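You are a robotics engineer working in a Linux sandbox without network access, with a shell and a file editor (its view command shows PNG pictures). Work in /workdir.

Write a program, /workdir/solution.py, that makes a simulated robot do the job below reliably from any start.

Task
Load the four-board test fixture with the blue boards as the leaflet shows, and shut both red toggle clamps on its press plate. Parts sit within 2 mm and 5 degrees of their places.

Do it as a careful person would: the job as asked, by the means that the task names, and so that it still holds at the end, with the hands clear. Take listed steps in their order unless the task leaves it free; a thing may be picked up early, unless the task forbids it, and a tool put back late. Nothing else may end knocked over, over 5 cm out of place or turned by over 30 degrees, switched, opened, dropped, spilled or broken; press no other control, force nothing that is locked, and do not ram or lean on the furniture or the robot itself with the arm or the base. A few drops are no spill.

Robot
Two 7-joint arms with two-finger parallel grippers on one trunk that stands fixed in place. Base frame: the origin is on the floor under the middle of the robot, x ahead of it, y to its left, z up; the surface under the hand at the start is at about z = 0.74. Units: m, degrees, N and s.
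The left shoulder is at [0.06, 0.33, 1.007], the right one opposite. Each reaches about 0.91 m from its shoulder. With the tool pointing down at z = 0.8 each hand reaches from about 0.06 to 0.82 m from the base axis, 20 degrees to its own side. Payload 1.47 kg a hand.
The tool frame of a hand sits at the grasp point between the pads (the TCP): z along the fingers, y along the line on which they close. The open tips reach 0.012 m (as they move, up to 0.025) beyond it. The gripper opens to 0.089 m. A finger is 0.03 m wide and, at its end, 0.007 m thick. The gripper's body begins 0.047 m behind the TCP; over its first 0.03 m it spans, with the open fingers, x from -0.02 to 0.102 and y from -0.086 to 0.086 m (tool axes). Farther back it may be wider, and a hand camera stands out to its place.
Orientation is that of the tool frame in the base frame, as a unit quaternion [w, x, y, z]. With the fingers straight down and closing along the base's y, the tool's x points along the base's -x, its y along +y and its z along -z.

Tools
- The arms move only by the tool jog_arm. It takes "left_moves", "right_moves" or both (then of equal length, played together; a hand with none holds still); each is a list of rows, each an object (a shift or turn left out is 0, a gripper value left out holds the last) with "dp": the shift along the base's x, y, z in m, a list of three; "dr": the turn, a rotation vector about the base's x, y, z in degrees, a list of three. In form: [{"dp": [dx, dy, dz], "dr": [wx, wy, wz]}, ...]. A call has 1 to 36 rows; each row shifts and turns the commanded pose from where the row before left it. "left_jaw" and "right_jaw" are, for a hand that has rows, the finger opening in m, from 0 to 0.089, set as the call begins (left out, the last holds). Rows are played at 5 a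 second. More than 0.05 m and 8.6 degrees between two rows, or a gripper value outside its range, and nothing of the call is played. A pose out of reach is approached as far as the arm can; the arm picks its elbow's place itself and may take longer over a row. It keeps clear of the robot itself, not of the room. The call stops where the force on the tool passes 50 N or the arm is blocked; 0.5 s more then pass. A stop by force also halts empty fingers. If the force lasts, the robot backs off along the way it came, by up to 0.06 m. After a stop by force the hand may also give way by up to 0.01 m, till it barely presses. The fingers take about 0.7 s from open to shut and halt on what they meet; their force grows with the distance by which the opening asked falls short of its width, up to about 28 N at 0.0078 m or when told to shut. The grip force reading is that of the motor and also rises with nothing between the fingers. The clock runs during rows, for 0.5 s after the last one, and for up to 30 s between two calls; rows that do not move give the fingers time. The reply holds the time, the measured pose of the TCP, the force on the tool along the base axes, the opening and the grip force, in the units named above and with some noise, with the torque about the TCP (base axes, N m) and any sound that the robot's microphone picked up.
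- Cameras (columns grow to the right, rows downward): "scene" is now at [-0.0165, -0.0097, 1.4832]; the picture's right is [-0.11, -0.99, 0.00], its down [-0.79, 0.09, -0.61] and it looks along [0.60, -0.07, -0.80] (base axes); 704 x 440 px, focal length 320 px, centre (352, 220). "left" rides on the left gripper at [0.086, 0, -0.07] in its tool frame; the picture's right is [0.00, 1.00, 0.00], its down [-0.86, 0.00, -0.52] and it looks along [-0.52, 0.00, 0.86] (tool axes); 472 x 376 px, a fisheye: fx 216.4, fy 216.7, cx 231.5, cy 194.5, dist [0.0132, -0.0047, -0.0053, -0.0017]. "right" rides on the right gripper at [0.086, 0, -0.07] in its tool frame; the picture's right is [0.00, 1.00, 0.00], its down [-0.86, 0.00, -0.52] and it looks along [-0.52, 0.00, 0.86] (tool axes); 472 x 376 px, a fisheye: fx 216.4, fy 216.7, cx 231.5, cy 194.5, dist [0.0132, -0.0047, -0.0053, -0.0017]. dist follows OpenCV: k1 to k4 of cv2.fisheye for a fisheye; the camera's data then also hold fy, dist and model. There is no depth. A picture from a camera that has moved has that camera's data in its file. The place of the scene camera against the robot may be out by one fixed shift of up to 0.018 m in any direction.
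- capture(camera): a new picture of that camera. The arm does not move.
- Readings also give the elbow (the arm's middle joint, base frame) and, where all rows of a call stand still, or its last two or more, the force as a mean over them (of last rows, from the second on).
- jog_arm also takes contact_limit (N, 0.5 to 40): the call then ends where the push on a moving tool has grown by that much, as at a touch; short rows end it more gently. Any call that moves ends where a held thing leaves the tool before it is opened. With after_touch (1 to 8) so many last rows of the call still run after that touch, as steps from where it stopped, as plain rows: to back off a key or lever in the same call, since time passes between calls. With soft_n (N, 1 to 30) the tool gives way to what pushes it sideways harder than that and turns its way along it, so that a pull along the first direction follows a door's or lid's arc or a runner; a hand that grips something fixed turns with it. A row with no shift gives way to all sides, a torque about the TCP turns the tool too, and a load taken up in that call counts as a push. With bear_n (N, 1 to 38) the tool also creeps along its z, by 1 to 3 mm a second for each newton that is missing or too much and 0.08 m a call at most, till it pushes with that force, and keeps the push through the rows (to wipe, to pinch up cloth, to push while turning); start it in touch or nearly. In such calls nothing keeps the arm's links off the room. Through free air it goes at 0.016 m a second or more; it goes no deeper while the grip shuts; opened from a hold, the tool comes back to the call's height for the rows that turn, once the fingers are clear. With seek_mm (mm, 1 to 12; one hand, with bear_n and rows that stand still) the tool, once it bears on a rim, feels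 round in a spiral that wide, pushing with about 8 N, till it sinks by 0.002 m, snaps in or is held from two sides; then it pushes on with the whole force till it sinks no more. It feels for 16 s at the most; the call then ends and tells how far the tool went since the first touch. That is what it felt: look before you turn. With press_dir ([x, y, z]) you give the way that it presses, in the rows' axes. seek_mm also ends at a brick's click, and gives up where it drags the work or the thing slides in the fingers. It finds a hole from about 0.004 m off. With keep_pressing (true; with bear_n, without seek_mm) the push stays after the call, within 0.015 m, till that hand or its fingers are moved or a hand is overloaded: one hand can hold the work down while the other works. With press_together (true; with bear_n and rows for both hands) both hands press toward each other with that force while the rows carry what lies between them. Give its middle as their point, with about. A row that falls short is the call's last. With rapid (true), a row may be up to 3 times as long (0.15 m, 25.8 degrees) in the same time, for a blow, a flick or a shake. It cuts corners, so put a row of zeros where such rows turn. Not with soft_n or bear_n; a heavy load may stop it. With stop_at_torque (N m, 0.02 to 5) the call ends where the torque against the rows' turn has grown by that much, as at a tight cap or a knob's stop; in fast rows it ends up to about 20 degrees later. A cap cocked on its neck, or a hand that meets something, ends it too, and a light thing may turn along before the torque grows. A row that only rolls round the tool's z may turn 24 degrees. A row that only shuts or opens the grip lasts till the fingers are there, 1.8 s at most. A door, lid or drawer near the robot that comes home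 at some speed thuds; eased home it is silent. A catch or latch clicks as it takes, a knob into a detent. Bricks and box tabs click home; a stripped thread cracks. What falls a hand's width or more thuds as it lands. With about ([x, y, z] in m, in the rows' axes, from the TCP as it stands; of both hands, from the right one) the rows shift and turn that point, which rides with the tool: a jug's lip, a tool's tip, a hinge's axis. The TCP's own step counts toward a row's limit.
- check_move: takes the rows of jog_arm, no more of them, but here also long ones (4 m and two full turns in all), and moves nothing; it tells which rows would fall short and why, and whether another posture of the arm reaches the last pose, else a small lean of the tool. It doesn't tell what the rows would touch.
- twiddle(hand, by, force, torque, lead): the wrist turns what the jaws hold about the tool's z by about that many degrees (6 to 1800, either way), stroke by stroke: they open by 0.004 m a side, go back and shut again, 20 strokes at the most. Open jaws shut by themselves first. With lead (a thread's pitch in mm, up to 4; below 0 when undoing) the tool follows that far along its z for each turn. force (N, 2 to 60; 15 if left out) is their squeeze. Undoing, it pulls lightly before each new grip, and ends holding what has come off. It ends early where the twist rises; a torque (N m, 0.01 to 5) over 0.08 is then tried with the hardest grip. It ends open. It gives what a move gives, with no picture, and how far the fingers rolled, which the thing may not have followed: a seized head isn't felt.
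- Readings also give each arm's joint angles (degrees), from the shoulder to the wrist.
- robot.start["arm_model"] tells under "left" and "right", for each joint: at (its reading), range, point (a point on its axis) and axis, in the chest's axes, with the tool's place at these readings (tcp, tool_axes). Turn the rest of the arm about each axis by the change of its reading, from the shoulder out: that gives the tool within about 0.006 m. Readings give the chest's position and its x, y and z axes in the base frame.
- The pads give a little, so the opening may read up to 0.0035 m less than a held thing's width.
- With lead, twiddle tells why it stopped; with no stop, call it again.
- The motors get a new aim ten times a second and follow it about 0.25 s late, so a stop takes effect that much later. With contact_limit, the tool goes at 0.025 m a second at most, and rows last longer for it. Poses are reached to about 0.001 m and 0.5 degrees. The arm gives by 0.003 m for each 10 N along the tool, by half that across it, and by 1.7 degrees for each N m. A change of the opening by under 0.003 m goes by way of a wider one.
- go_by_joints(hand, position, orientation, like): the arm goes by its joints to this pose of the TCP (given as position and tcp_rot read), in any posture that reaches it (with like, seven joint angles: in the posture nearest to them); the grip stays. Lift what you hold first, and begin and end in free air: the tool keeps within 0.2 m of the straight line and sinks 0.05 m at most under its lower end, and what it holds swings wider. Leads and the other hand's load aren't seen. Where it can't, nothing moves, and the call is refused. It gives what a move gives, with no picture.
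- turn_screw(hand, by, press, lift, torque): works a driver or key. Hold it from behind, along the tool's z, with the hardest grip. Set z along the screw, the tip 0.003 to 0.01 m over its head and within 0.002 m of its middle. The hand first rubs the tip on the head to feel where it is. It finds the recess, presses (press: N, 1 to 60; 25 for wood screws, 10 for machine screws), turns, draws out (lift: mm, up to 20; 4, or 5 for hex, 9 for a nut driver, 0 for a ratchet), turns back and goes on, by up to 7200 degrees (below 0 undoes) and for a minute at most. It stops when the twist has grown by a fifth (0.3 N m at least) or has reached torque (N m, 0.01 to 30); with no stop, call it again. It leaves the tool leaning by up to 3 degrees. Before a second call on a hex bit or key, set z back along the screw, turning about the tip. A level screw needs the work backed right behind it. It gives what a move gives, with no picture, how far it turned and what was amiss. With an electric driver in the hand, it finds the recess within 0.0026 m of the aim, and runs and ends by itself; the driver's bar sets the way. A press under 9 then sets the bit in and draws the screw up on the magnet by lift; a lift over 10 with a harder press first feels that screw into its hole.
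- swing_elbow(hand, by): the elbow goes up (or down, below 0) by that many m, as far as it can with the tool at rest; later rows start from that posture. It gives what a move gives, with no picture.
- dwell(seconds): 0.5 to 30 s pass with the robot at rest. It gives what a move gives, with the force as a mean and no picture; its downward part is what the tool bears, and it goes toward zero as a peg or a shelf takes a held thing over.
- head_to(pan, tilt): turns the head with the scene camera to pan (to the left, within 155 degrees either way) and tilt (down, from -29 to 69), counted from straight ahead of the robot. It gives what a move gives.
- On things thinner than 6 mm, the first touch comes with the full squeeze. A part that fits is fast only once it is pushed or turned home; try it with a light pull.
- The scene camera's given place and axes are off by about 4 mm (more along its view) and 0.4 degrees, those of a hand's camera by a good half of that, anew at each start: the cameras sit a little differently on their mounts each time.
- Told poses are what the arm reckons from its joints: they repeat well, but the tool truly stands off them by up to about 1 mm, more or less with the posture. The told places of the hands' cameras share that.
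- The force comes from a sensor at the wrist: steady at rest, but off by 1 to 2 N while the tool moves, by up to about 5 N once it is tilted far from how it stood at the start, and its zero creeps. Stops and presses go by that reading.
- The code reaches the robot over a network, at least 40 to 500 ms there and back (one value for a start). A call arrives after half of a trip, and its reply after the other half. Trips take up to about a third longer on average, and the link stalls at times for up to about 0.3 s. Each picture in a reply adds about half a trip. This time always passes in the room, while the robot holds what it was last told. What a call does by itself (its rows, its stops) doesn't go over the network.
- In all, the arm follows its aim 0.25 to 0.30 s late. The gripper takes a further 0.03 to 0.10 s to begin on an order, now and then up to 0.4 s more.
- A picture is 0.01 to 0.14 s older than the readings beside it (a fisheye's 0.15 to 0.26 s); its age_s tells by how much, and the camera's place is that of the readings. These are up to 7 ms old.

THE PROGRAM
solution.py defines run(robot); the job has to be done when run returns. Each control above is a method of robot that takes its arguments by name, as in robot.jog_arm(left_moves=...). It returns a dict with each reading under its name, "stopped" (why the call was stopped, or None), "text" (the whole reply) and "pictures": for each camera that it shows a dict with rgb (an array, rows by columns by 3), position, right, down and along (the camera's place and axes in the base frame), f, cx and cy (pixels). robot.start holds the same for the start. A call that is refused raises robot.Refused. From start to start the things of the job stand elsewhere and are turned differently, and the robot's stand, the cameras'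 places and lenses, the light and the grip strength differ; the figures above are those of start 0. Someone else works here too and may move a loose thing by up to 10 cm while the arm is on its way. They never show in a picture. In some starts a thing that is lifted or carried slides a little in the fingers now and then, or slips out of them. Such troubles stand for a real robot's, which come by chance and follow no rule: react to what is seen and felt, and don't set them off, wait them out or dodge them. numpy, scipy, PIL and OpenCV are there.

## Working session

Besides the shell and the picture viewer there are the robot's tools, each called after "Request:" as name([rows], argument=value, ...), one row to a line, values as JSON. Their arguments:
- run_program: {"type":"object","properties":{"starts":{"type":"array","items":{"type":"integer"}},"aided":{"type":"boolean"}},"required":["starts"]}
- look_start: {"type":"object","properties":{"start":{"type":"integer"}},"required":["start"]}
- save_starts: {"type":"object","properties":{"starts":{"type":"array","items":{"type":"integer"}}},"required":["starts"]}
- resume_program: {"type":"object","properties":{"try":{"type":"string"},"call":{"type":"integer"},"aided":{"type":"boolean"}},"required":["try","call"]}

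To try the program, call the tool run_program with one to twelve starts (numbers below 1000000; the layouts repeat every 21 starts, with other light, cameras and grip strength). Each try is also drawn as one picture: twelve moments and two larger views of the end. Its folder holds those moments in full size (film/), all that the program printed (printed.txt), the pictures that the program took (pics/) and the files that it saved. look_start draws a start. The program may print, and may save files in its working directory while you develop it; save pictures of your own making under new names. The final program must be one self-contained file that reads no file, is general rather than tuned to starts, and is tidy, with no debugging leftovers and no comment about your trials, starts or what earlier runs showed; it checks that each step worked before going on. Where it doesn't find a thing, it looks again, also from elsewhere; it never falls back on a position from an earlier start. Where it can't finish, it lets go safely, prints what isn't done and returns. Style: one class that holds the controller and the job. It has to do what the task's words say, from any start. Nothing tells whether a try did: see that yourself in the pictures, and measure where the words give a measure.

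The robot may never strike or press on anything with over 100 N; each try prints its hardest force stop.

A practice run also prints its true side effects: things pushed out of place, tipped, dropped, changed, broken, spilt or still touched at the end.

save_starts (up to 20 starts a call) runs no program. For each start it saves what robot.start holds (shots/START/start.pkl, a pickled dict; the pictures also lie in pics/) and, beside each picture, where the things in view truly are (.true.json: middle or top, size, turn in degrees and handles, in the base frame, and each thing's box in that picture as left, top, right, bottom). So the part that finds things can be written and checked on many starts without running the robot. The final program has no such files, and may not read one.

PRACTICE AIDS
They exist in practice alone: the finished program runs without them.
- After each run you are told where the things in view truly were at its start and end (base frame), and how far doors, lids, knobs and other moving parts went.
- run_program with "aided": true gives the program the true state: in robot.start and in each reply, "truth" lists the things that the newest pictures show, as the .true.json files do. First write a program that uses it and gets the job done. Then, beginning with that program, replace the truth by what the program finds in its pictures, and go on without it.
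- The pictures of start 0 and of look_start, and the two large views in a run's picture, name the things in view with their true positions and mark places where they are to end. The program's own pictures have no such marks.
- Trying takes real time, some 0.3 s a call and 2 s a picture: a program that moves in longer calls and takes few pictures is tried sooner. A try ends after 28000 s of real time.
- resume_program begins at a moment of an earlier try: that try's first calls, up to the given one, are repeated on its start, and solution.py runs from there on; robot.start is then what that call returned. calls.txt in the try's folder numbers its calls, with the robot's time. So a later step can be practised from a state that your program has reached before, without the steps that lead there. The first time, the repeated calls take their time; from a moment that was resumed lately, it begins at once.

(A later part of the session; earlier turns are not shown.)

```bash
cd /workdir && cat src/e_find.py && sed -n 1,400p src/f_job.py
```

```text
# ------------------------------------------------------------------ finding the parts

LYING = (0.01, 0.01, 0.002, 0.5, 0.5, 5)
LOOSE = (0.01, 0.01, 0.008, 10, 10, 5)
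TUMBLED = (0.015, 0.015, 0.015, 12, 12, 8)
STANDING = (0.003, 0.003, 0.001, 0.2, 0.2, 2)
FIXED = (0.0015, 0.0015, 0.0007, 0.15, 0.15, 0.4)
IN_HAND = (0.003, 0.003, 0.003, 4, 4, 3)
CELL = 0.003


def plan_view(view, height):
    """The picture as a map of the plane at this height: its points, and its colours against those of the mat."""
    points = np.stack(np.meshgrid(np.arange(0.1, 1.0, CELL), np.arange(-0.8, 0.8, CELL), [height]), -1)[:, :, 0]
    pixels = project(view, points)
    inside = in_picture(view, pixels)
    colours = sample(view.rgb, pixels)
    green = inside & (2 * colours[..., 1] - colours[..., 0] - colours[..., 2] > 0.12)
    mat = np.median(colours[green], 0) if green.any() else np.ones(3)
    return points, np.where(inside[..., None], colours / mat, 1.0)


def spread(mask, size):
    return cv2.GaussianBlur(mask.astype(np.float32), (0, 0), size / CELL)


def colour_spots(model, view, height):
    """Places at this height where the colours suggest the part, the likeliest first."""
    points, colours = plan_view(view, height)
    red, green, blue = np.moveaxis(colours / (colours.mean(2, keepdims=True) + 0.1), 2, 0)
    light = colours.mean(2)
    if model is BOARD:
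        mask = ndimage.binary_closing((blue - green > 0.2) & (blue - red > 0.1), np.ones((11, 11)))
        score = spread(mask, 0.016) - spread(mask, 0.05)
    elif model is NEST:
        brown = (red - green > 0.35) & (red - blue > 0.35)
        score = 3 * spread((light < 0.6) & (red - blue < 0.3), 0.012) * (spread(brown, 0.035) - 0.3)
    elif model is PLATE:
        pale = (blue - green > 0.04) & (blue - red > -0.04) & (blue - green < 0.3) & (light > 0.7)
        score = 4 * spread(light < 0.7, 0.018) * (spread(pale, 0.035) - 0.2)
    elif model is HOLDER:
        score = spread(light < 0.7, 0.016) - 1.5 * spread(light < 0.7, 0.05)
    else:
        redness = np.maximum(red - green - np.maximum(green - blue, 0), 0)
        score = spread(redness, 0.005) - spread(redness, 0.02)
    peaks = (score == ndimage.maximum_filter(score, 15)) & (score > 0.1)
    spots = points[peaks][np.argsort(-score[peaks])]
    return spots[in_sight(view, spots)]


def settle(model, guesses, views, radius, freedom, blockers=(), tries=3, reaches=(3, 3, 2, 2, 1.5), besides=()):
    """The best fit near the guessed poses that is none of the poses besides."""
    def new(frame):
        return all(gap(frame, other)[0] > 0.008 for other in besides)

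    starts = [frame for _, frame in sweep(model, guesses, views, radius, blockers) if new(frame)][:tries]
    fits = [fit(model, frame, views, freedom, reaches, blockers) for frame in starts]
    return max((found for found in fits if new(found.frame)), key=lambda found: found.quality,
               default=SimpleNamespace(frame=guesses[0], quality=0.0, count=0))


def settle_tumbled(model, spot, view, blockers, besides):
    """The best fit of a part that may lie tilted and on other things, on the line of sight to a spot on the bench."""
    def varied(frame, rises, tilts, turns):
        mark = apply(frame, model.mark * UP)
        sight = view.frame[:3, 3] - mark
        leans = [shift()] + [turn('z', a) @ turn('x', tilt) @ turn('z', -a)
                             for tilt, step in tilts for a in range(0, 360, step)]
        return [shift(*mark + sight * rise / sight[2]) @ tilted @ pose(rotation=frame[:3, :3]) @ turn('z', a)
                @ shift(z=-model.mark) for rise in rises for tilted in leans for a in turns]

    guesses = varied(shift(*spot), (0.005, 0.03, 0.055), ((20, 60), (42, 30)), range(0, 360, 15))
    best = settle(model, guesses, [view], 0.026, TUMBLED, blockers, 12, (8, 6, 4, 3, 3, 2, 2, 1.5), besides)
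    for _ in range(2):
        guesses = varied(best.frame, (-0.012, 0, 0.012), ((8, 60),), (-5, 0, 5))
        found = settle(model, guesses, [view], 0.01, TUMBLED, blockers, 5, (4, 3, 3, 2, 2, 1.5), besides)
        best = max(best, found, key=lambda result: result.quality)
    return best


# ------------------------------------------------------------------ the controller and the job

HANDS = ('left', 'right')
WIDE = 0.089
HOVER = 0.045
CLOSE_UP = 0.14
MOST_TROUBLES = 20
TRIALS = [(0, 0), (0, 0), (0.001, 0), (-0.001, 0), (0, 0.001), (0, -0.001)]
PARKING = {hand: shift(0.34, side * 0.35, 1.06) @ turn('x', 180) for hand, side in zip(HANDS, (1, -1))}
ROUND_THE_BENCH = [(0, -0.22), (-0.28, -0.25), (-0.42, -0.1), (-0.27, 0.03), (0, 0), (0.27, 0.05), (0.42, -0.1),
                   (0.28, -0.25)]


class FixtureLoader:
    """Loads the fixture with one hand at a time while the other is parked. A step that fails raises RuntimeError."""

    def __init__(self, robot):
        self.robot, self.readings = robot, robot.start
        chest = pose(robot.start['chest position'], np.array(robot.start['chest axes'], float).T)
        self.arms = {hand: make_arm(robot.start['arm_model'][hand], chest) for hand in HANDS}
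        self.mounts = {camera: np.eye(4) for camera in (*HANDS, 'scene')}
        self.aims = {hand: self.tool(hand) for hand in HANDS}
        self.heard = ''
        self.hand = None
        self.held = None
        self.fixture = None
        self.fixture_by = {}
        self.levers = {side: CLAMP_OPEN for side in SIDES}
        self.things = []
        self.lost = []
        self.references = []
        self.inspected = True

    # ---- readings and moves

    def call(self, control, **arguments):
        try:
            reply = getattr(self.robot, control)(**arguments)
        except self.robot.Refused as refusal:
            raise RuntimeError(f'{control} was refused: {refusal}') from refusal
        if 'left_position' in reply:
            self.readings = reply
        self.heard += str(reply.get('heard', ''))
        return reply

    def tool(self, hand=None):
        hand = hand or self.hand
        w, x, y, z = self.readings[f'{hand}_tcp_rot']
        return pose(self.readings[f'{hand}_position'], Rotation.from_quat((x, y, z, w)).as_matrix())

    def width(self, hand=None):
        return self.readings[f'{hand or self.hand}_grip_width']

    def joints(self):
        return np.array(self.readings[f'{self.hand}_joint angles'], float)

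    def play(self, poses, jaw=None, **options):
        """Moves the working hand through the poses, one a row; tells why it stopped early, or None.

        Rows count from the commanded pose, which is tracked here: it is steadier than the measured one.
        """
        hand = self.hand
        if jaw is not None:
            options[f'{hand}_jaw'] = jaw
        for first in range(0, len(poses), 36):
            part = poses[first:first + 36]
            options[f'{hand}_moves'] = [{'dp': (b[:3, 3] - a[:3, 3]).tolist(), 'dr': rotation_between(a, b).tolist()}
                                        for a, b in zip([self.aims[hand], *part], part)]
            stopped = self.call('jog_arm', **options)['stopped']
            astray = stopped or 'bear_n' in options or gap(part[-1], self.tool())[0] > 0.01
            self.aims[hand] = self.tool() if astray else part[-1]
            if self.held and self.width() < 0.5 * self.held.grasp.width:
                thing, self.held = self.held, None
                thing.frame = self.tool() @ thing.in_hand
                self.lose(thing)
                raise RuntimeError(f'the {thing.model.name} slipped out of the fingers')
            if astray:
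                return stopped or 'it fell short'
        return None

    def move(self, *goals, step=0.02, **options):
        """Moves the working hand on straight lines through the goals, with a short rest at each."""
        poses = []
        for a, b in zip([self.aims[self.hand], *goals], goals):
            count = int(np.ceil(max(gap(a, b)[0] / step, gap(a, b)[1] / 5, 1e-6)))
            poses += [blend(a, b, (k + 1) / count) for k in range(count)] + [b]
        return self.play(poses, **options)

    def set_jaw(self, opening):
        self.play([self.aims[self.hand]] * 2, opening)

    def raise_elbow(self):
        self.call('swing_elbow', hand=self.hand, by=0.15)
        self.aims[self.hand] = self.tool()

    def reset_posture(self, hand):
        x, y, z, w = Rotation.from_matrix(PARKING[hand][:3, :3]).as_quat()
        self.call('go_by_joints', hand=hand, position=PARKING[hand][:3, 3].tolist(), orientation=[w, x, y, z],
                  like=solve(self.arms[hand], [PARKING[hand]])[0][0].tolist())
        self.aims[hand] = self.tool(hand)

    def use(self, hand):
        """Makes this the working hand (or none), after parking the one that worked before."""
        if self.hand not in (hand, None):
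            self.travel(PARKING[self.hand], WIDE)
            if np.abs(solve(self.arms[self.hand], [PARKING[self.hand]])[0][0] - self.joints()).max() > 20:
                self.reset_posture(self.hand)
        self.hand = hand
        if hand in self.fixture_by:
            self.adopt(self.fixture_by[hand])

    def adopt(self, fixture):
        """Takes this as the fixture's pose and moves all that is known along: each arm reckons a little differently."""
        for thing in self.things:
            thing.frame = fixture @ inverse(self.fixture) @ thing.frame
        self.fixture = fixture
        for arm in self.arms.values():
            arm.fence = apply(fixture, (FENCE_DISTANCE, 0, 0))[1]

    # ---- what is in the way

    def known(self, model):
        return [thing for thing in self.things if thing.model is model]

    def on_fixture(self, thing):
        return clearance(thing.frame, solid(thing.model.bulk, wire=True), solid(placed(self.fixture, [LOAD_SPACE]))) < 0

    def clamps(self, without=None):
        boxes = []
        for side, angle in self.levers.items():
            boxes += clamp_boxes(side, angle < CLAMP_OPEN / 2)
            if side != without:
                boxes += placed(lever_frame(side, angle), LEVER.bulk)
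        return placed(self.fixture, boxes)

    def bulks(self, without=None):
        return [body for thing in self.things if thing is not without for body in placed(thing.frame, thing.model.bulk)]

    def room(self, hand, without=None, lever=None):
        parked = placed(PARKING[HANDS[hand == 'left']], [box(0.13, 0.13, (-0.45, 0.04))])
        return solid(placed(self.fixture, STATION) + self.clamps(lever) + self.bulks(without or self.held) + parked)

    def screens(self, thing=None):
        """The boxes that may hide this thing, or the fixture, from a camera."""
        return self.clamps() + placed(self.fixture, [box(0.158, 0.083, (-FIXTURE_HEIGHT, -0.002))]) + self.bulks(thing)

    def floor(self):
        """The height above which a hand travels; it is greater while a part may stand anywhere."""
        return self.fixture[2, 3] + (0.085 if self.lost else 0.033)

    def way(self, hand, start, goal, width, thing=None, in_hand=None):
        """Rows of poses for this hand with this load, or None. A post is not carried along the fixture's back edge."""
        arm, room = self.arms[hand], self.room(hand, thing)
        if thing is None:
            return route(arm, start, goal, gripper(width), room, self.floor())
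        behind = (inverse(self.fixture) @ start)[1, 3] - BUSHES[0][1]
        detour = -behind * self.fixture[:3, 1] if thing.model is POST and behind > 0.015 else None
        return route(arm, start, goal, gripper(width, placed(in_hand, thing.model.bulk)), room, self.floor(), in_hand,
                     0.01 if thing.model is POST else 0.02, detour)

    def travel(self, goal, jaw=None):
        """Takes the working hand round everything to the goal, raising its elbow where that would stray."""
        hand, arm = self.hand, self.arms[self.hand]
        rows = self.way(hand, self.aims[hand], goal, max(self.width(), jaw or 0), self.held,
                        self.held and self.held.in_hand)
        if rows is None:
            raise RuntimeError(f'the {hand} hand has no clear way')

        def easy_rows():
            return np.r_[leeway(arm, follow(arm, self.joints(), rows)).min(1) < -10, True].argmax()

        while rows:
            if easy_rows() < min(len(rows), 3):
                self.raise_elbow()
            count = max(1, easy_rows())
            stopped = self.play(rows[:count], jaw)
            if stopped:
                raise RuntimeError(f'the {hand} hand did not get there: {stopped}')
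            rows = rows[count:]
        now, upright = leeway(arm, np.array([self.joints(), solve(arm, [goal])[0][0]])).min(1)
        if now < min(10, upright - 10):
            self.raise_elbow()
        if gap(self.tool(), goal)[0] > 0.006:
            raise RuntimeError(f'the {hand} hand did not get there')
        self.aims[hand] = blend(goal, self.tool(), 0.5)

    # ---- looking

    def view_of(self, camera, picture):
        blockers = []
        for hand in HANDS:
            own = finger_boxes(self.width(hand)) + PALM
            blockers += placed(self.tool(hand), own if hand == camera else own + WRIST, 0.0015)
        return make_view(picture, self.mounts[camera], blockers)

    def capture(self, camera=None):
        camera = camera or self.hand
        if self.held:
            self.held.frame = self.tool() @ self.held.in_hand
        return self.view_of(camera, self.call('capture', camera=camera)['pictures'][camera])

    def look_at(self, point, distance, hands=HANDS, unlike=(), slant=0):
        """A picture of the point from the easiest free place that differs from those of the given views."""
        options, body = [], gripper(WIDE)
        floor, screens = self.floor() if distance > CLOSE_UP else BENCH_HEIGHT, self.screens()
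        aways = [distance] if distance > CLOSE_UP else distance + 0.025 * np.arange(4)
        leans = [(0, tilt) for tilt in (-15, 0, 15, 30, 45)]
        leans += [(swing, tilt) for swing in (-70, -35, 35, 70) for tilt in (20, 40) if slant]
        for hand in hands:
            arm, room = self.arms[hand], self.room(hand)
            outward = heading(pose(rotation=np.outer(point - arm.shoulder, (1, 0, 0))))
            tools = [viewpoint(point, away, turn('z', outward + swing) @ turn('y', 180 - tilt) @ turn('z', roll))
                     for away in aways for swing, tilt in leans for roll in range(30, 331, 30)]
            for tool, strain in zip(tools, solve(arm, tools)[1]):
                if np.isfinite(strain) and clearance(tool, body, room) > 0.018 and underside(tool, body) > floor:
                    eye, (way, angle) = tool @ CAMERA, gap(self.tool(hand), tool)
                    steepness = np.degrees(np.arccos(unit(eye[:3, 3] - point)[2])) - slant
                    cost = strain + 2 * way + angle / 200 + (steepness / (25 if slant else 45)) ** 2
                    cost += 0.7 * (hand != self.hand) + 3 * hidden(point[None] + 0.02 * UP, eye[:3, 3], screens)[0]
                    cost += 30 * (np.linalg.norm(eye[:3, 3] - point) - distance)
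                    for apart, turned in (gap(eye, view.frame) for view in unlike):
                        cost += 6 * max(0, 1 - apart / distance) if slant else 3 * (turned < 75 and apart < 0.8 * distance)
                    options.append((cost, hand, tool))
        for _, hand, tool in sorted(options, key=lambda option: option[0])[:10]:
            if self.way(hand, self.tool(hand), tool, WIDE):
                self.use(hand)
                self.travel(tool, WIDE)
                return self.capture()
        return None

    def look_round(self, point, distance, slant, hands=HANDS):
        """Up to three pictures of the point, from different sides and at about this slant."""
        views = []
        for _ in range(3):
            views += filter(None, [self.look_at(point, distance, hands, views, slant)])
        return views

    def find_fixture(self):
        """Finds the fixture roughly by its two red levers."""
        for pan, tilt in ((0, 48), (-12, 40), (12, 40), (0, 58)):
            self.call('head_to', pan=pan, tilt=tilt)
            view = self.capture('scene')
            grip = apply(lever_frame(1, CLAMP_OPEN), 0.0625 * UP)
            spots = colour_spots(LEVER, view, FIXTURE_TOP + grip[2])[:14]
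            fits = []
            for left, right in ((a, b) for a in spots for b in spots if abs(a[1] - b[1] - 2 * grip[0]) < 0.04):
                angle = np.degrees(np.arctan2(*(right - left)[1::-1]))
                guesses = [shift(*(left + right)[:2] / 2, FIXTURE_TOP) @ turn('z', angle + a) for a in range(-4, 5, 2)]
                fits.append(settle(FIXTURE, guesses, [view], 0.02, LYING))
            best = max(fits, key=lambda found: found.quality, default=None)
            if best and best.quality > 0.3:
                self.adopt(best.frame)
                return view
        raise RuntimeError('the fixture was not found')

    def find_leaflet(self, views):
        """Finds the leaflet that stands behind the fixture, so as to keep clear of it."""
        self.things = [thing for thing in self.things if thing.model is not LEAFLET]
        guesses = [self.fixture @ shift(x, 0.125, -FIXTURE_HEIGHT) @ turn('z', angle)
                   for x in np.arange(-0.16, 0.17, 0.08) for angle in range(-10, 11, 2)]
        found = settle(LEAFLET, guesses, views, 0.042, LYING, self.screens())
        self.things.append(SimpleNamespace(model=LEAFLET, frame=found.frame, seat=None))

    def calibrate(self, hand):
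        """Measures the fixture from several sides, and with it the true place of the hand's camera on its mount."""
        views, places = [], []
        for away in (0.26, 0.2, 0.24, 0.28, 0.22, 0.25):
            view = self.look_at(self.fixture[:3, 3], away, [hand], views)
            if view is None:
                continue
            guesses = [self.fixture @ turn('z', angle) for angle in range(-3, 4)]
            found = settle(FIXTURE, guesses, [view], 0.016 if views else 0.03, (0.01, 0.01, 0.01, 0.5, 0.5, 3), tries=5)
            if found.quality < 0.75:
                continue
            if not views:
                self.adopt(shift(*found.frame[:2, 3], FIXTURE_TOP) @ turn('z', heading(found.frame)))
            views.append(view)
            places.append(found.frame[:3, 3] - self.fixture[:3, 3])
            if len(views) >= 3:
                slopes = np.vstack([np.c_[np.eye(3)[:, :2], -view.told[:3, :3]] for view in views])
                x, y, *mount = np.linalg.solve(slopes.T @ slopes + 0.03 * np.eye(5), slopes.T @ np.ravel(places))
                for view in views:
                    view.frame = view.told @ pose(mount)
                found = fit(FIXTURE, shift(x, y) @ self.fixture, views, (0.005, 0.005, 3e-5, 0.005, 0.005, 1),
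                            (3, 3, 2, 2, 1.5), mount_freedom=(0.004, 0.004, 0.004, 0.5, 0.5, 0.5))
                if found.quality > 0.85:
                    self.adopt(found.frame)
                    self.fixture_by[hand], self.mounts[hand] = found.frame, pose(mount) @ found.mount
                    for view in views:
                        view.frame = view.told @ self.mounts[hand]
                    return views
        raise RuntimeError(f'the {hand} camera does not show the fixture clearly')

    # ---- searching for parts

    def lose(self, thing):
        self.things = [other for other in self.things if other is not thing]
        self.lost.append(thing)

    def note(self, model, frame):
        """Adds a thing that was found; the posts come with their holder."""
        self.things.append(SimpleNamespace(model=model, frame=frame, seat=None))
        if len(self.known(model)) == model.count:
            self.lost = [thing for thing in self.lost if thing.model is not model]
        if model is HOLDER:
            for socket in SOCKETS:
                self.note(POST, frame @ socket)

    def leads(self, model, view, level):
        """Places this high above the bench where the view suggests a part of this kind; those not yet taken first."""
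        height = self.fixture[2, 3] - FIXTURE_HEIGHT + level
        spots = colour_spots(model, view, height + model.mark)
        spots = spots[~hidden(spots, view.frame[:3, 3], [*self.clamps(), *placed(self.known(LEAFLET)[0].frame, LEAFLET.bulk)])]
        spots = spots[(np.abs(apply(inverse(self.fixture @ BENCH[0]), spots)[:, :2]) < BENCH[1][:2]).all(1)]
        taken = [body for thing in self.known(model) for body in placed(thing.frame, model.bulk, 0.006)]
        order = np.argsort(hidden(spots - (view.frame[:3, 3] - spots) / 3, view.frame[:3, 3], taken), kind='stable')
        return spots[order] - model.mark * UP

    def accept(self, model, found):
        if found.quality > 0.55 and found.count > 40 and lean(found.frame) < 70:
            self.note(model, found.frame)

    def spot(self, view, models=(BOARD, NEST, PLATE, HOLDER)):
        """Notes the parts of these kinds that the view shows lying flat on the bench and that were not known."""
        for model in models:
            for place in self.leads(model, view, 0)[:8] if len(self.known(model)) < model.count else ():
                taken = [body for thing in self.known(model) for body in placed(thing.frame, model.bulk)]
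                taken += [] if model is BOARD else placed(self.fixture, STATION[1:]) + self.bulks()
                if len(self.known(model)) < model.count and not under(place, taken, 0.006):
                    self.accept(model, settle(model, [shift(*place) @ turn('z', a) for a in model.turns], [view], 0.024,
                                              LOOSE if model is BOARD else LYING, self.screens(),
                                              besides=[thing.frame for thing in self.known(model)]))

    def spot_tumbled(self, view, model, near):
        """Notes a part of this kind that the view shows near this place, however it lies."""
        spots = [spot for spot in self.leads(model, view, 0) if np.linalg.norm(spot[:2] - near[:2]) < 0.2]
        screens = self.clamps() + placed(self.fixture, [box(0.158, 0.083, (-FIXTURE_HEIGHT, -0.002))])
        for spot in spots[:2]:
            if len(self.known(model)) < model.count:
                self.accept(model, settle_tumbled(model, spot, view, screens, [t.frame for t in self.known(model)]))

    def search(self, model):
        """Looks for the missing parts of this kind: where they were last, where the head sees some, then all over."""
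        last = [np.r_[thing.frame[:2, 3], BENCH_HEIGHT + 0.02] for thing in self.lost if thing.model is model][-1:]

        def places():
            yield from last * 2
            self.use(None)
            yield from self.leads(model, self.capture('scene'), 0)[:4]
            yield from apply(self.fixture, [(x, y, -FIXTURE_HEIGHT) for x, y in ROUND_THE_BENCH])

        views = []
        for place in places() if len(self.known(model)) < model.count else ():
            view = self.look_at(place, 0.26, unlike=views[-1:])
            if view:
                views.append(view)
                self.spot(view)
                if last or len(views) > 4:
                    self.spot_tumbled(view, model, place)
            if len(self.known(model)) == model.count:
                break

    def search_posts(self):
        self.search(HOLDER)

    # ---- checking the parts

    def measure(self, thing, view, freedom, radius, changes=(np.eye(4),)):
        """The thing's pose in the view, near where it is thought to be; None if it does not show there."""
        guesses = [thing.frame @ change for change in changes]
        found = settle(thing.model, guesses, [view], radius, freedom, self.screens(thing))
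        return found.frame if found.quality > 0.5 and found.count > 20 else None

    def seats_in(self, model, view):
        """The seats for this kind of part as the view shows them, else as last seen; the boards' go with the nest."""
        base = self.known(NEST)[0] if model is BOARD else SimpleNamespace(model=FIXTURE, frame=self.fixture)
        found = settle(base.model, [base.frame], [view], 0.003, FIXED, self.screens(base))
        return [(found if found.quality > 0.5 and found.count > 40 else base).frame @ seat for seat in model.seats]

    def check_seat(self, thing, view):
        """Measures the thing and notes the seat in which it sits, if any; False if the view does not tell."""
        frame = self.measure(thing, view, IN_HAND, 0.005)
        if frame is None:
            return False
        fits = [np.less(gap(frame, seat), (0.0018, 2.5)).all() for seat in self.seats_in(thing.model, view)]
        thing.frame, thing.seat = frame, fits.index(True) if any(fits) else None
        return True

    def confirm_seats(self, things):
        """Looks at the things from up to three sides till each is seen in a seat; one that never shows is lost."""
        views, seen = [], []
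        while things and len(views) < 3:
            views.append(self.look_at(self.fixture[:3, 3], 0.21, unlike=views))
            if views[-1] is None:
                raise RuntimeError('there is no place from which to look at the fixture')
            seen += [thing for thing in things if self.check_seat(thing, views[-1])]
            things = [thing for thing in things if thing.seat is None or all(thing is not other for other in seen)]
        for thing in things:
```

```bash
cd /workdir && sed -n 400,830p src/f_job.py
```

```text
        for thing in things:
            if all(thing is not other for other in seen):
                self.lose(thing)

    def inspect(self):
        """Checks anew what is in the fixture; a press plate that lies on it amiss is laid aside first."""
        for plate in filter(self.on_fixture, self.known(PLATE)):
            if gap(plate.frame, self.fixture @ PLATE.seats[0])[0] < 0.006:
                self.confirm_seats([plate])
            if plate.seat is None and self.known(PLATE):
                self.shift_to(plate, self.free_spots(plate)[:60:4])
        if not self.lost and not any(map(self.on_fixture, self.known(PLATE))):
            self.confirm_seats([thing for thing in self.known(NEST) + self.known(BOARD) if any(
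                gap(thing.frame, self.fixture @ seat)[0] < 0.005 for seat in thing.model.seats)])
        self.inspected = not self.lost

    # ---- planning a grasp

    def holds(self, hand, model, frames, offsets, usable=True):
        """The tool's poses for each pose, grasp and spin of the part, and what each costs the arm over the offsets."""
        tools = np.array([[[frame @ spin @ grasp.tool for spin in model.spins] for grasp in model.grasps]
                          for frame in frames])
        flat = tools.reshape(-1, 4, 4)
        slant = np.degrees(np.arccos(np.clip(-flat[:, 2, 2], -1, 1)))
        tips = [[(x * 0.015, y * (grasp.opening / 2 + 0.007), finger_reach(grasp.opening), 1) for x in SIDES for y in SIDES]
                for grasp in model.grasps]
        above = np.einsum('fgsk,gtk->fgst', tools[..., 2, :], tips).min(3) > self.fixture[2, 3] - FIXTURE_HEIGHT
        strain = np.where((slant < 66) & (above & usable).ravel(), 0, np.inf)
        for offset in (np.zeros(3), *offsets):
            able = np.isfinite(strain)
            if able.any():
                further = solve(self.arms[hand], shift(*self.fixture[:3, :3] @ offset) @ flat[able])[1]
                strain[able] = np.maximum(strain[able], further)
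        return tools, (strain + (slant / 50) ** 2).reshape(tools.shape[:3])

    def plan(self, thing, goals, entry):
        """The best hand and grasp for taking the thing to one of the goals; None if there is none."""
        model, options, best = thing.model, [], None
        for hand in HANDS:
            room = self.room(hand, thing)
            takes, take_cost = self.holds(hand, model, [thing.frame], [HOVER * UP])
            gives, give_cost = self.holds(hand, model, goals, entry, np.isfinite(take_cost.min(2, keepdims=True)))
            costs = take_cost.min(2) + give_cost.min(2) + [grasp.cost for grasp in model.grasps] + 0.4 * (hand != self.hand)
            options += [SimpleNamespace(cost=costs[g, k], hand=hand, room=room, goal=g, thing=thing, grasp=model.grasps[k],
                                        takes=(takes[0, k], take_cost[0, k]), gives=(gives[g, k], give_cost[g, k]))
                        for g, k in np.argwhere(np.isfinite(costs))]
        for option in sorted(options, key=lambda option: option.cost):
            if best and option.cost >= best.cost:
                break
            self.detail(option, thing, entry)
            if (option.cost < (best.cost if best else np.inf)
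                    and self.way(option.hand, option.exit[-1], option.before, option.grasp.width, thing, option.in_hand)
                    and self.way(option.hand, self.tool(option.hand), option.above, option.grasp.opening)):
                best = option
        return best

    def detail(self, option, thing, entry):
        """Chooses an option's poses at both ends, and adds to its cost for coming near other things."""
        model, body, room = thing.model, gripper(option.grasp.opening), option.room
        steps = [shift(*self.fixture[:3, :3] @ offset) for offset in entry]

        def easiest(tools, strains, steps):
            spares = [min(clearance(step @ tool, body, room) for step in steps) if np.isfinite(strain) else 0
                      for tool, strain in zip(tools, strains)]
            costs = strains - strains.min() + [tightness(spare) for spare in spares]
            option.cost += costs.min()
            return tools[costs.argmin()]

        option.take = easiest(*option.takes, [shift(), shift(z=HOVER / 2)] if model is POST else [shift()])
        option.give = easiest(*option.gives, [shift(), *steps])
        option.before, option.in_hand = steps[0] @ option.give, inverse(option.take) @ thing.frame
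        option.cost += (gap(self.tool(option.hand), option.take)[1] + gap(option.take, option.give)[1]) / 400
        if not np.isfinite(option.cost):
            return
        x, y, _ = apply(inverse(self.fixture), thing.frame[:3, 3])
        between_clamps = (model is NEST or model is PLATE) and abs(x) < 0.02 and y > -0.085
        if between_clamps or (model is POST and lean(thing.frame) < 45):
            way = UP
        else:
            way, spare = way_out(option.take, gripper(option.grasp.opening, placed(option.in_hand, model.bulk)), room, HOVER)
            option.cost += min(tightness(spare), 3) + 0.3 * np.linalg.norm(way[:2])
        option.cost += tightness(way_out(option.take, body, room, HOVER, [way])[1])
        option.above = shift(*way * HOVER) @ option.take
        option.exit = [option.above]
        if between_clamps:
            front, over = (self.fixture @ model.seats[0] @ shift(*offset) for offset in model.entry)
            raised = shift(z=max(0, over[2, 3] - thing.frame[2, 3]) / 2) @ thing.frame
            option.exit = [frame @ inverse(option.in_hand) for frame in (raised, over @ shift(y=min(y, 0)), front)]
            option.cost += solve(self.arms[option.hand], option.exit)[1].max()

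    # ---- picking and placing

    def relocate(self, thing):
        """Measures a loose thing anew from close by."""
        view = self.capture()
        if thing.model is POST:
            holder = self.known(HOLDER)[0]
            if any(gap(thing.frame, holder.frame @ socket)[0] < 0.003 for socket in SOCKETS):
                frame = self.measure(holder, view, STANDING, 0.008)
                if frame is None:
                    raise RuntimeError('the post holder does not show clearly')
                thing.frame = frame @ inverse(holder.frame) @ thing.frame
            return
        frame = self.measure(thing, view, LOOSE, 0.01, [turn('z', a) for a in (-4, 0, 4, 176, 180, 184)])
        if frame is None:
            self.lose(thing)
            self.spot(view, [thing.model])
            raise RuntimeError(f'the {thing.model.name} is no longer where it was')
        lowest = underside(frame, solid(thing.model.bulk))
        thing.frame = shift(z=max(0, self.fixture[2, 3] - FIXTURE_HEIGHT - lowest)) @ frame

    def pick(self, plan):
        """Goes over the thing and takes it up; False if it lies too differently for the plan."""
        thing, name = plan.thing, plan.thing.model.name
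        self.use(plan.hand)
        self.travel(plan.above, plan.grasp.opening)
        self.relocate(thing)
        take = thing.frame @ inverse(plan.in_hand)
        above = take @ inverse(plan.take) @ plan.above
        if (gap(take, plan.take)[0] > 0.012 or gap(take, plan.take)[1] > 8
                or clearance(take, gripper(plan.grasp.opening), self.room(self.hand, thing)) < 0.0005):
            return False
        if self.move(blend(take, above, 0.75), take, step=0.005, contact_limit=6):
            if gap(self.tool(), take)[0] > 0.004:
                self.move(above)
                raise RuntimeError(f'the fingers met something on the way to the {name}')
            self.move(shift(z=0.0015) @ self.tool())
        self.set_jaw(0)
        if not -0.0045 < self.width() - plan.grasp.width < 0.0025:
            self.set_jaw(plan.grasp.opening)
            self.move(above)
            self.lose(thing)
            raise RuntimeError(f'the fingers missed the {name}')
        thing.in_hand = inverse(self.tool()) @ thing.frame
        thing.in_hand[1, 3] = plan.in_hand[1, 3]
        thing.grasp, thing.seat, self.held = plan.grasp, None, thing
        way_off = [above] if len(plan.exit) == 1 else [tool @ plan.in_hand @ inverse(thing.in_hand) for tool in plan.exit]
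        if self.move(*way_off, step=0.005, contact_limit=20):
            self.move(take, step=0.005, contact_limit=8)
            self.release()
            raise RuntimeError(f'the {name} is stuck')
        return True

    def look_at_held(self):
        """A picture, and from it how the held thing sits in the fingers, in which it may have slid and swung."""
        thing, view = self.held, self.capture()
        if thing.model is not POST:
            changes = [inverse(thing.frame) @ shift(z=-sag) @ self.tool() @ turn('y', swing) @ thing.in_hand
                       for sag in (0, 0.005, 0.01, 0.015) for swing in (-6, 0, 6)]
            frame = self.measure(thing, view, IN_HAND, 0.005, changes)
            if frame is not None:
                thing.frame, thing.in_hand = frame, inverse(self.tool()) @ frame
        return view

    def aim(self, seat):
        """The pose of the held thing's seat, measured along with the thing in one picture."""
        return self.seats_in(self.held.model, self.look_at_held())[seat]

    def tool_for(self, goal):
        """The tool's pose that brings the held thing to this pose; a post may stand turned any way."""
        if self.held.model is POST:
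            goal = goal @ turn('z', heading(inverse(goal) @ self.tool() @ self.held.in_hand))
        return goal @ inverse(self.held.in_hand)

    def lower(self, goal):
        """Lowers the held thing to the goal; whether it went home."""
        thing = self.held
        self.move(self.tool_for(goal @ shift(z=-0.0007)), step=0.003, contact_limit=12 if thing.model is POST else 6)
        self.look_at_held()
        short = thing.frame[2, 3] - goal[2, 3]
        return short < (0.0045 if thing.model is BOARD else 0.0025) or (thing.model is POST and self.feel_for_bush())

    def feel_for_bush(self):
        """Feels round with the post till it sinks; whether a bush then holds it from the sides."""
        self.play([self.aims[self.hand]] * 3, bear_n=12, seek_mm=5, press_dir=[0, 0, -1])
        down = self.tool()
        raised = shift(z=0.003) @ down
        self.move(raised)
        inside = self.move(raised @ shift(y=0.004), step=0.001, contact_limit=5)
        self.move(raised, shift(z=0.0005) @ down, step=0.003)
        return bool(inside)

    def place(self, plan, seat):
        """Lines the held thing up over its seat, lowers it home, lets go and checks how it sits."""
        thing, model = plan.thing, plan.thing.model
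        self.travel(plan.before @ plan.in_hand @ inverse(thing.in_hand))
        goal = self.aim(seat)
        outside, over = (self.tool_for(goal @ shift(*offset)) for offset in model.entry)
        home = False
        if not self.move(outside, over, step=0.005, contact_limit=8):
            for x, y in TRIALS:
                goal = self.aim(seat) @ shift(x, y)
                over = self.tool_for(goal @ shift(*model.entry[-1]))
                self.move(over, step=0.005, contact_limit=8)
                home = self.lower(goal)
                if home:
                    break
                self.move(over, step=0.01)
        if not home:
            self.move(outside, step=0.01)
            raise RuntimeError(f'the {model.name} does not go home')
        self.release()
        if model is POST:
            thing.frame, thing.seat = self.fixture @ model.seats[seat], seat
        elif not self.check_seat(thing, self.capture()) or thing.seat is None:
            raise RuntimeError(f'the {model.name} was not seen to sit right')

    def release(self):
        """Opens the fingers a little and lifts them off."""
        thing, self.held = self.held, None
        thing.frame = self.tool() @ thing.in_hand
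        self.set_jaw(thing.grasp.opening)
        way = way_out(self.tool(), gripper(thing.grasp.opening), self.room(self.hand, thing), HOVER)[0]
        self.move(shift(*way * HOVER) @ self.aims[self.hand], step=0.015)

    def free_spots(self, thing):
        """Poses on the bench where the thing would lie clear of everything, the nearest first."""
        room = solid(placed(self.fixture, STATION[1:]) + self.clamps() + self.bulks(thing))
        body = solid(placed(shift(), thing.model.bulk, 0.025), wire=True)
        rest = min(thing.model.rests, key=lambda rest: abs(lean(rest) - lean(thing.frame)))
        spots = [self.fixture @ shift(x, y, -FIXTURE_HEIGHT) @ turn('z', angle) @ rest
                 for x in np.arange(-0.48, 0.43, 0.06) for y in np.arange(-0.3, 0.01, 0.06) for angle in range(0, 360, 45)]
        spots.sort(key=lambda spot: gap(spot, thing.frame)[0] + gap(spot, thing.frame)[1] / 1500)
        return [spot for spot in spots if clearance(spot, body, room) > 0]

    def lay(self, spot):
        """Lays the held thing on this spot of the bench."""
        self.travel(shift(z=0.025) @ spot @ inverse(self.held.in_hand))
        self.look_at_held()
        self.move(self.tool_for(shift(z=-0.001) @ spot), step=0.003, contact_limit=5)
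        self.release()

    def put_down(self):
        """Lays the held thing on the nearest free spot that the hand can reach, else on what is under it."""
        thing, body = self.held, gripper(self.held.grasp.opening)
        thing.frame, room = self.tool() @ thing.in_hand, self.room(self.hand)
        for spot in self.free_spots(thing)[:200]:
            tool = self.tool_for(spot)
            if (np.isfinite(solve(self.arms[self.hand], [tool])[1][0]) and clearance(tool, body, room) > 0.002
                    and self.way(self.hand, self.tool(), shift(z=0.025) @ tool, self.width(), thing, thing.in_hand)):
                return self.lay(tool @ thing.in_hand)
        self.move(shift(z=BENCH_HEIGHT - thing.frame[2, 3]) @ self.tool(), step=0.005, contact_limit=5)
        return self.release()

    def shift_to(self, thing, spots):
        """Moves the thing to one of these spots on the bench."""
        for _ in range(3):
            plan = self.plan(thing, spots, [(0, 0, 0.025)]) if spots else None
            if plan and self.pick(plan):
                return self.lay(plan.give @ plan.in_hand)
        raise RuntimeError(f'there is no way to grasp the {thing.model.name}')

    def shift_nearer(self, thing, goals):
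        """Lays a thing that no single grasp can bring to its seat on a spot from where one can."""
        was, spots = thing.frame, []
        for spot in self.free_spots(thing)[:400:3]:
            thing.frame = spot
            onward = self.plan(thing, goals, thing.model.entry)
            if onward:
                spots.append((onward.cost, spot))
            if len(spots) == 24:
                break
        thing.frame = was
        self.shift_to(thing, [spot for cost, spot in spots if cost < min(cost for cost, _ in spots) + 1.2])

    def install(self, model):
        """Brings one more part of this kind to a free seat; one that lies on the fixture goes first."""
        free = [k for k in range(len(model.seats)) if all(thing.seat != k for thing in self.known(model))]
        free = free[:1] if model is POST else free
        goals = [self.fixture @ model.seats[k] for k in free]
        loose = [thing for thing in self.known(model) if thing.seat is None]
        loose = list(filter(self.on_fixture, loose)) or loose
        if not loose:
            raise RuntimeError(f'no {model.name} was found')
        for _ in range(3):
            plans = [plan for plan in (self.plan(thing, goals, model.entry) for thing in loose) if plan]
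            if not plans:
                return self.shift_nearer(loose[0], goals)
            plan = min(plans, key=lambda plan: plan.cost)
            if self.pick(plan):
                return self.place(plan, free[plan.goal])
            loose = [plan.thing]
        raise RuntimeError(f'the {model.name} cannot be grasped')

    # ---- the clamps

    def lever_angle(self, side, view):
        """How far open the view shows the clamp's lever; None if it does not show."""
        fits = [fit(LEVER, self.fixture @ lever_frame(side, angle), [view], (0.001, 0.001, 0.001, 1, 8, 0.01))
                for angle in range(0, 70, 6)]
        best = max(fits, key=lambda found: found.count)
        return self.swing_of(side, best.frame) if best.count >= 12 else None

    def swing_of(self, side, frame):
        """The angle of a lever whose grip is at this pose."""
        x, _, z = apply(inverse(self.fixture @ lever_frame(side, 0)) @ frame, 0.068 * UP)
        return np.degrees(np.arctan2(x, z))

    def arc(self, side, grasp, first, last, step=2.5):
        """The tool's poses as it swings a lever from one angle to another."""
        angles = np.linspace(first, last, int(abs(last - first) / step) + 2)
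        return [self.fixture @ lever_frame(side, angle) @ grasp.tool for angle in angles]

    def plan_lever(self, side):
        options = []
        for hand in HANDS:
            room = self.room(hand, lever=side)
            for grasp in LEVER.grasps:
                ends = self.arc(side, grasp, self.levers[side], -4, 90)
                strain = solve(self.arms[hand], ends + [tool @ shift(z=-HOVER) for tool in ends])[1].max()
                cost = strain + tightness(clearance(ends[0], gripper(grasp.opening), room))
                options.append((cost + sum((180 - lean(tool)) ** 2 for tool in ends) / 4000, hand, grasp, ends[0]))
        for cost, hand, grasp, take in sorted(options, key=lambda option: option[0]):
            if np.isfinite(cost) and self.way(hand, self.tool(hand), take @ shift(z=-HOVER), grasp.opening):
                return hand, grasp
        raise RuntimeError('a clamp is out of reach')

    def shut(self, side):
        """Takes the clamp's lever between the fingers and swings it upright, till it clicks and is at its stop."""
        hand, grasp = self.plan_lever(side)
        self.use(hand)
        take, *swing = self.arc(side, grasp, self.levers[side], min(self.levers[side], 8))
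        self.travel(take @ shift(z=-HOVER), grasp.opening)
        self.heard, reached = '', None
        if not self.move(take, step=0.005, contact_limit=6):
            self.set_jaw(0)
            if abs(self.width() - grasp.width) < 0.004 and not self.play(swing, contact_limit=30):
                for force in (12, 25):
                    self.play(self.arc(side, grasp, self.swing_of(side, self.aims[hand] @ inverse(grasp.tool)), -12, 1.5),
                              contact_limit=force)
                    reached = self.swing_of(side, self.tool() @ inverse(grasp.tool))
                    if 'click' in self.heard:
                        break
                self.move(self.arc(side, grasp, reached + 1, reached + 1)[0])
            self.set_jaw(grasp.opening)
        self.move(self.aims[hand] @ shift(z=-HOVER), step=0.015)
        seen = self.lever_angle(side, self.capture())
        print('lever', reached, seen, self.heard)
        if reached is None or not ('click' in self.heard or reached < -3):
            self.levers[side] = max(1, next(angle for angle in (reached, seen, self.levers[side]) if angle is not None))
            raise RuntimeError('a clamp did not shut')
        self.levers[side] = 0

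    # ---- the job

    def survey(self):
        """Parks both hands, finds the fixture, and learns how each hand's camera sits."""
        self.use(None)
        if self.fixture is None:
            for hand in HANDS:
                self.reset_posture(hand)
            self.find_leaflet([self.find_fixture()])
        for hand, models in (('left', [NEST]), ('right', [HOLDER, PLATE, BOARD])):
            if hand not in self.fixture_by:
                views = self.calibrate(hand)
                self.find_leaflet(views)
                for view in views:
                    self.spot(view)
                for model in models:
                    self.search(model)
                if HOLDER in models and self.known(HOLDER):
                    middle = blend(self.known(HOLDER)[0].frame, self.fixture @ POST.seats[1], 0.35)[:3, 3]
                    self.references = self.look_round(middle, 0.24, 35, [hand]) + views

    def unfinished(self):
        """The kinds of parts that are not all in their seats, in the leaflet's order."""
        return [model for model in PARTS if sum(thing.seat is not None for thing in self.known(model)) < model.count]

    def step(self):
        """Does the next thing that is to be done; False if nothing is left."""
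        model = next(iter(self.unfinished()), None)
        missing = next((model for model in PARTS if len(self.known(model)) < model.count), None)
        if self.held:
            self.put_down()
        elif len(self.fixture_by) < len(HANDS):
            self.survey()
        elif missing:
            if missing is POST:
                self.search_posts()
            else:
                self.search(missing)
            if len(self.known(missing)) < missing.count:
                raise RuntimeError(f'a {missing.name} was not found')
        elif not self.inspected:
            self.inspect()
        elif model:
            self.install(model)
            self.inspected = model is not BOARD or self.unfinished()[0] is BOARD
        elif any(self.levers.values()):
            self.shut(max(SIDES, key=lambda side: (self.levers[side] > 0, HANDS[side > 0] == self.hand)))
        else:
            self.use(None)
            return False
        return True

    def run(self):
        for _ in range(MOST_TROUBLES):
            try:
                while self.step():
                    pass
                return print('The fixture is loaded and both clamps are shut.')
            except RuntimeError as trouble:
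                print(f'Trouble: {trouble}.')
                self.inspected = self.fixture is None or not self.unfinished()
        return self.give_up()

    def give_up(self):
        try:
            if self.held:
                self.put_down()
            self.use(None)
        except RuntimeError as trouble:
            print(f'Trouble: {trouble}.')
        left = [f'{model.name} not in place' for model in self.unfinished()]
        left += [f'{HANDS[side > 0]} clamp not shut' for side, angle in self.levers.items() if angle]
        print('Not done:', '; '.join(left or ['hands not parked']))


def run(robot):
    FixtureLoader(robot).run()
```

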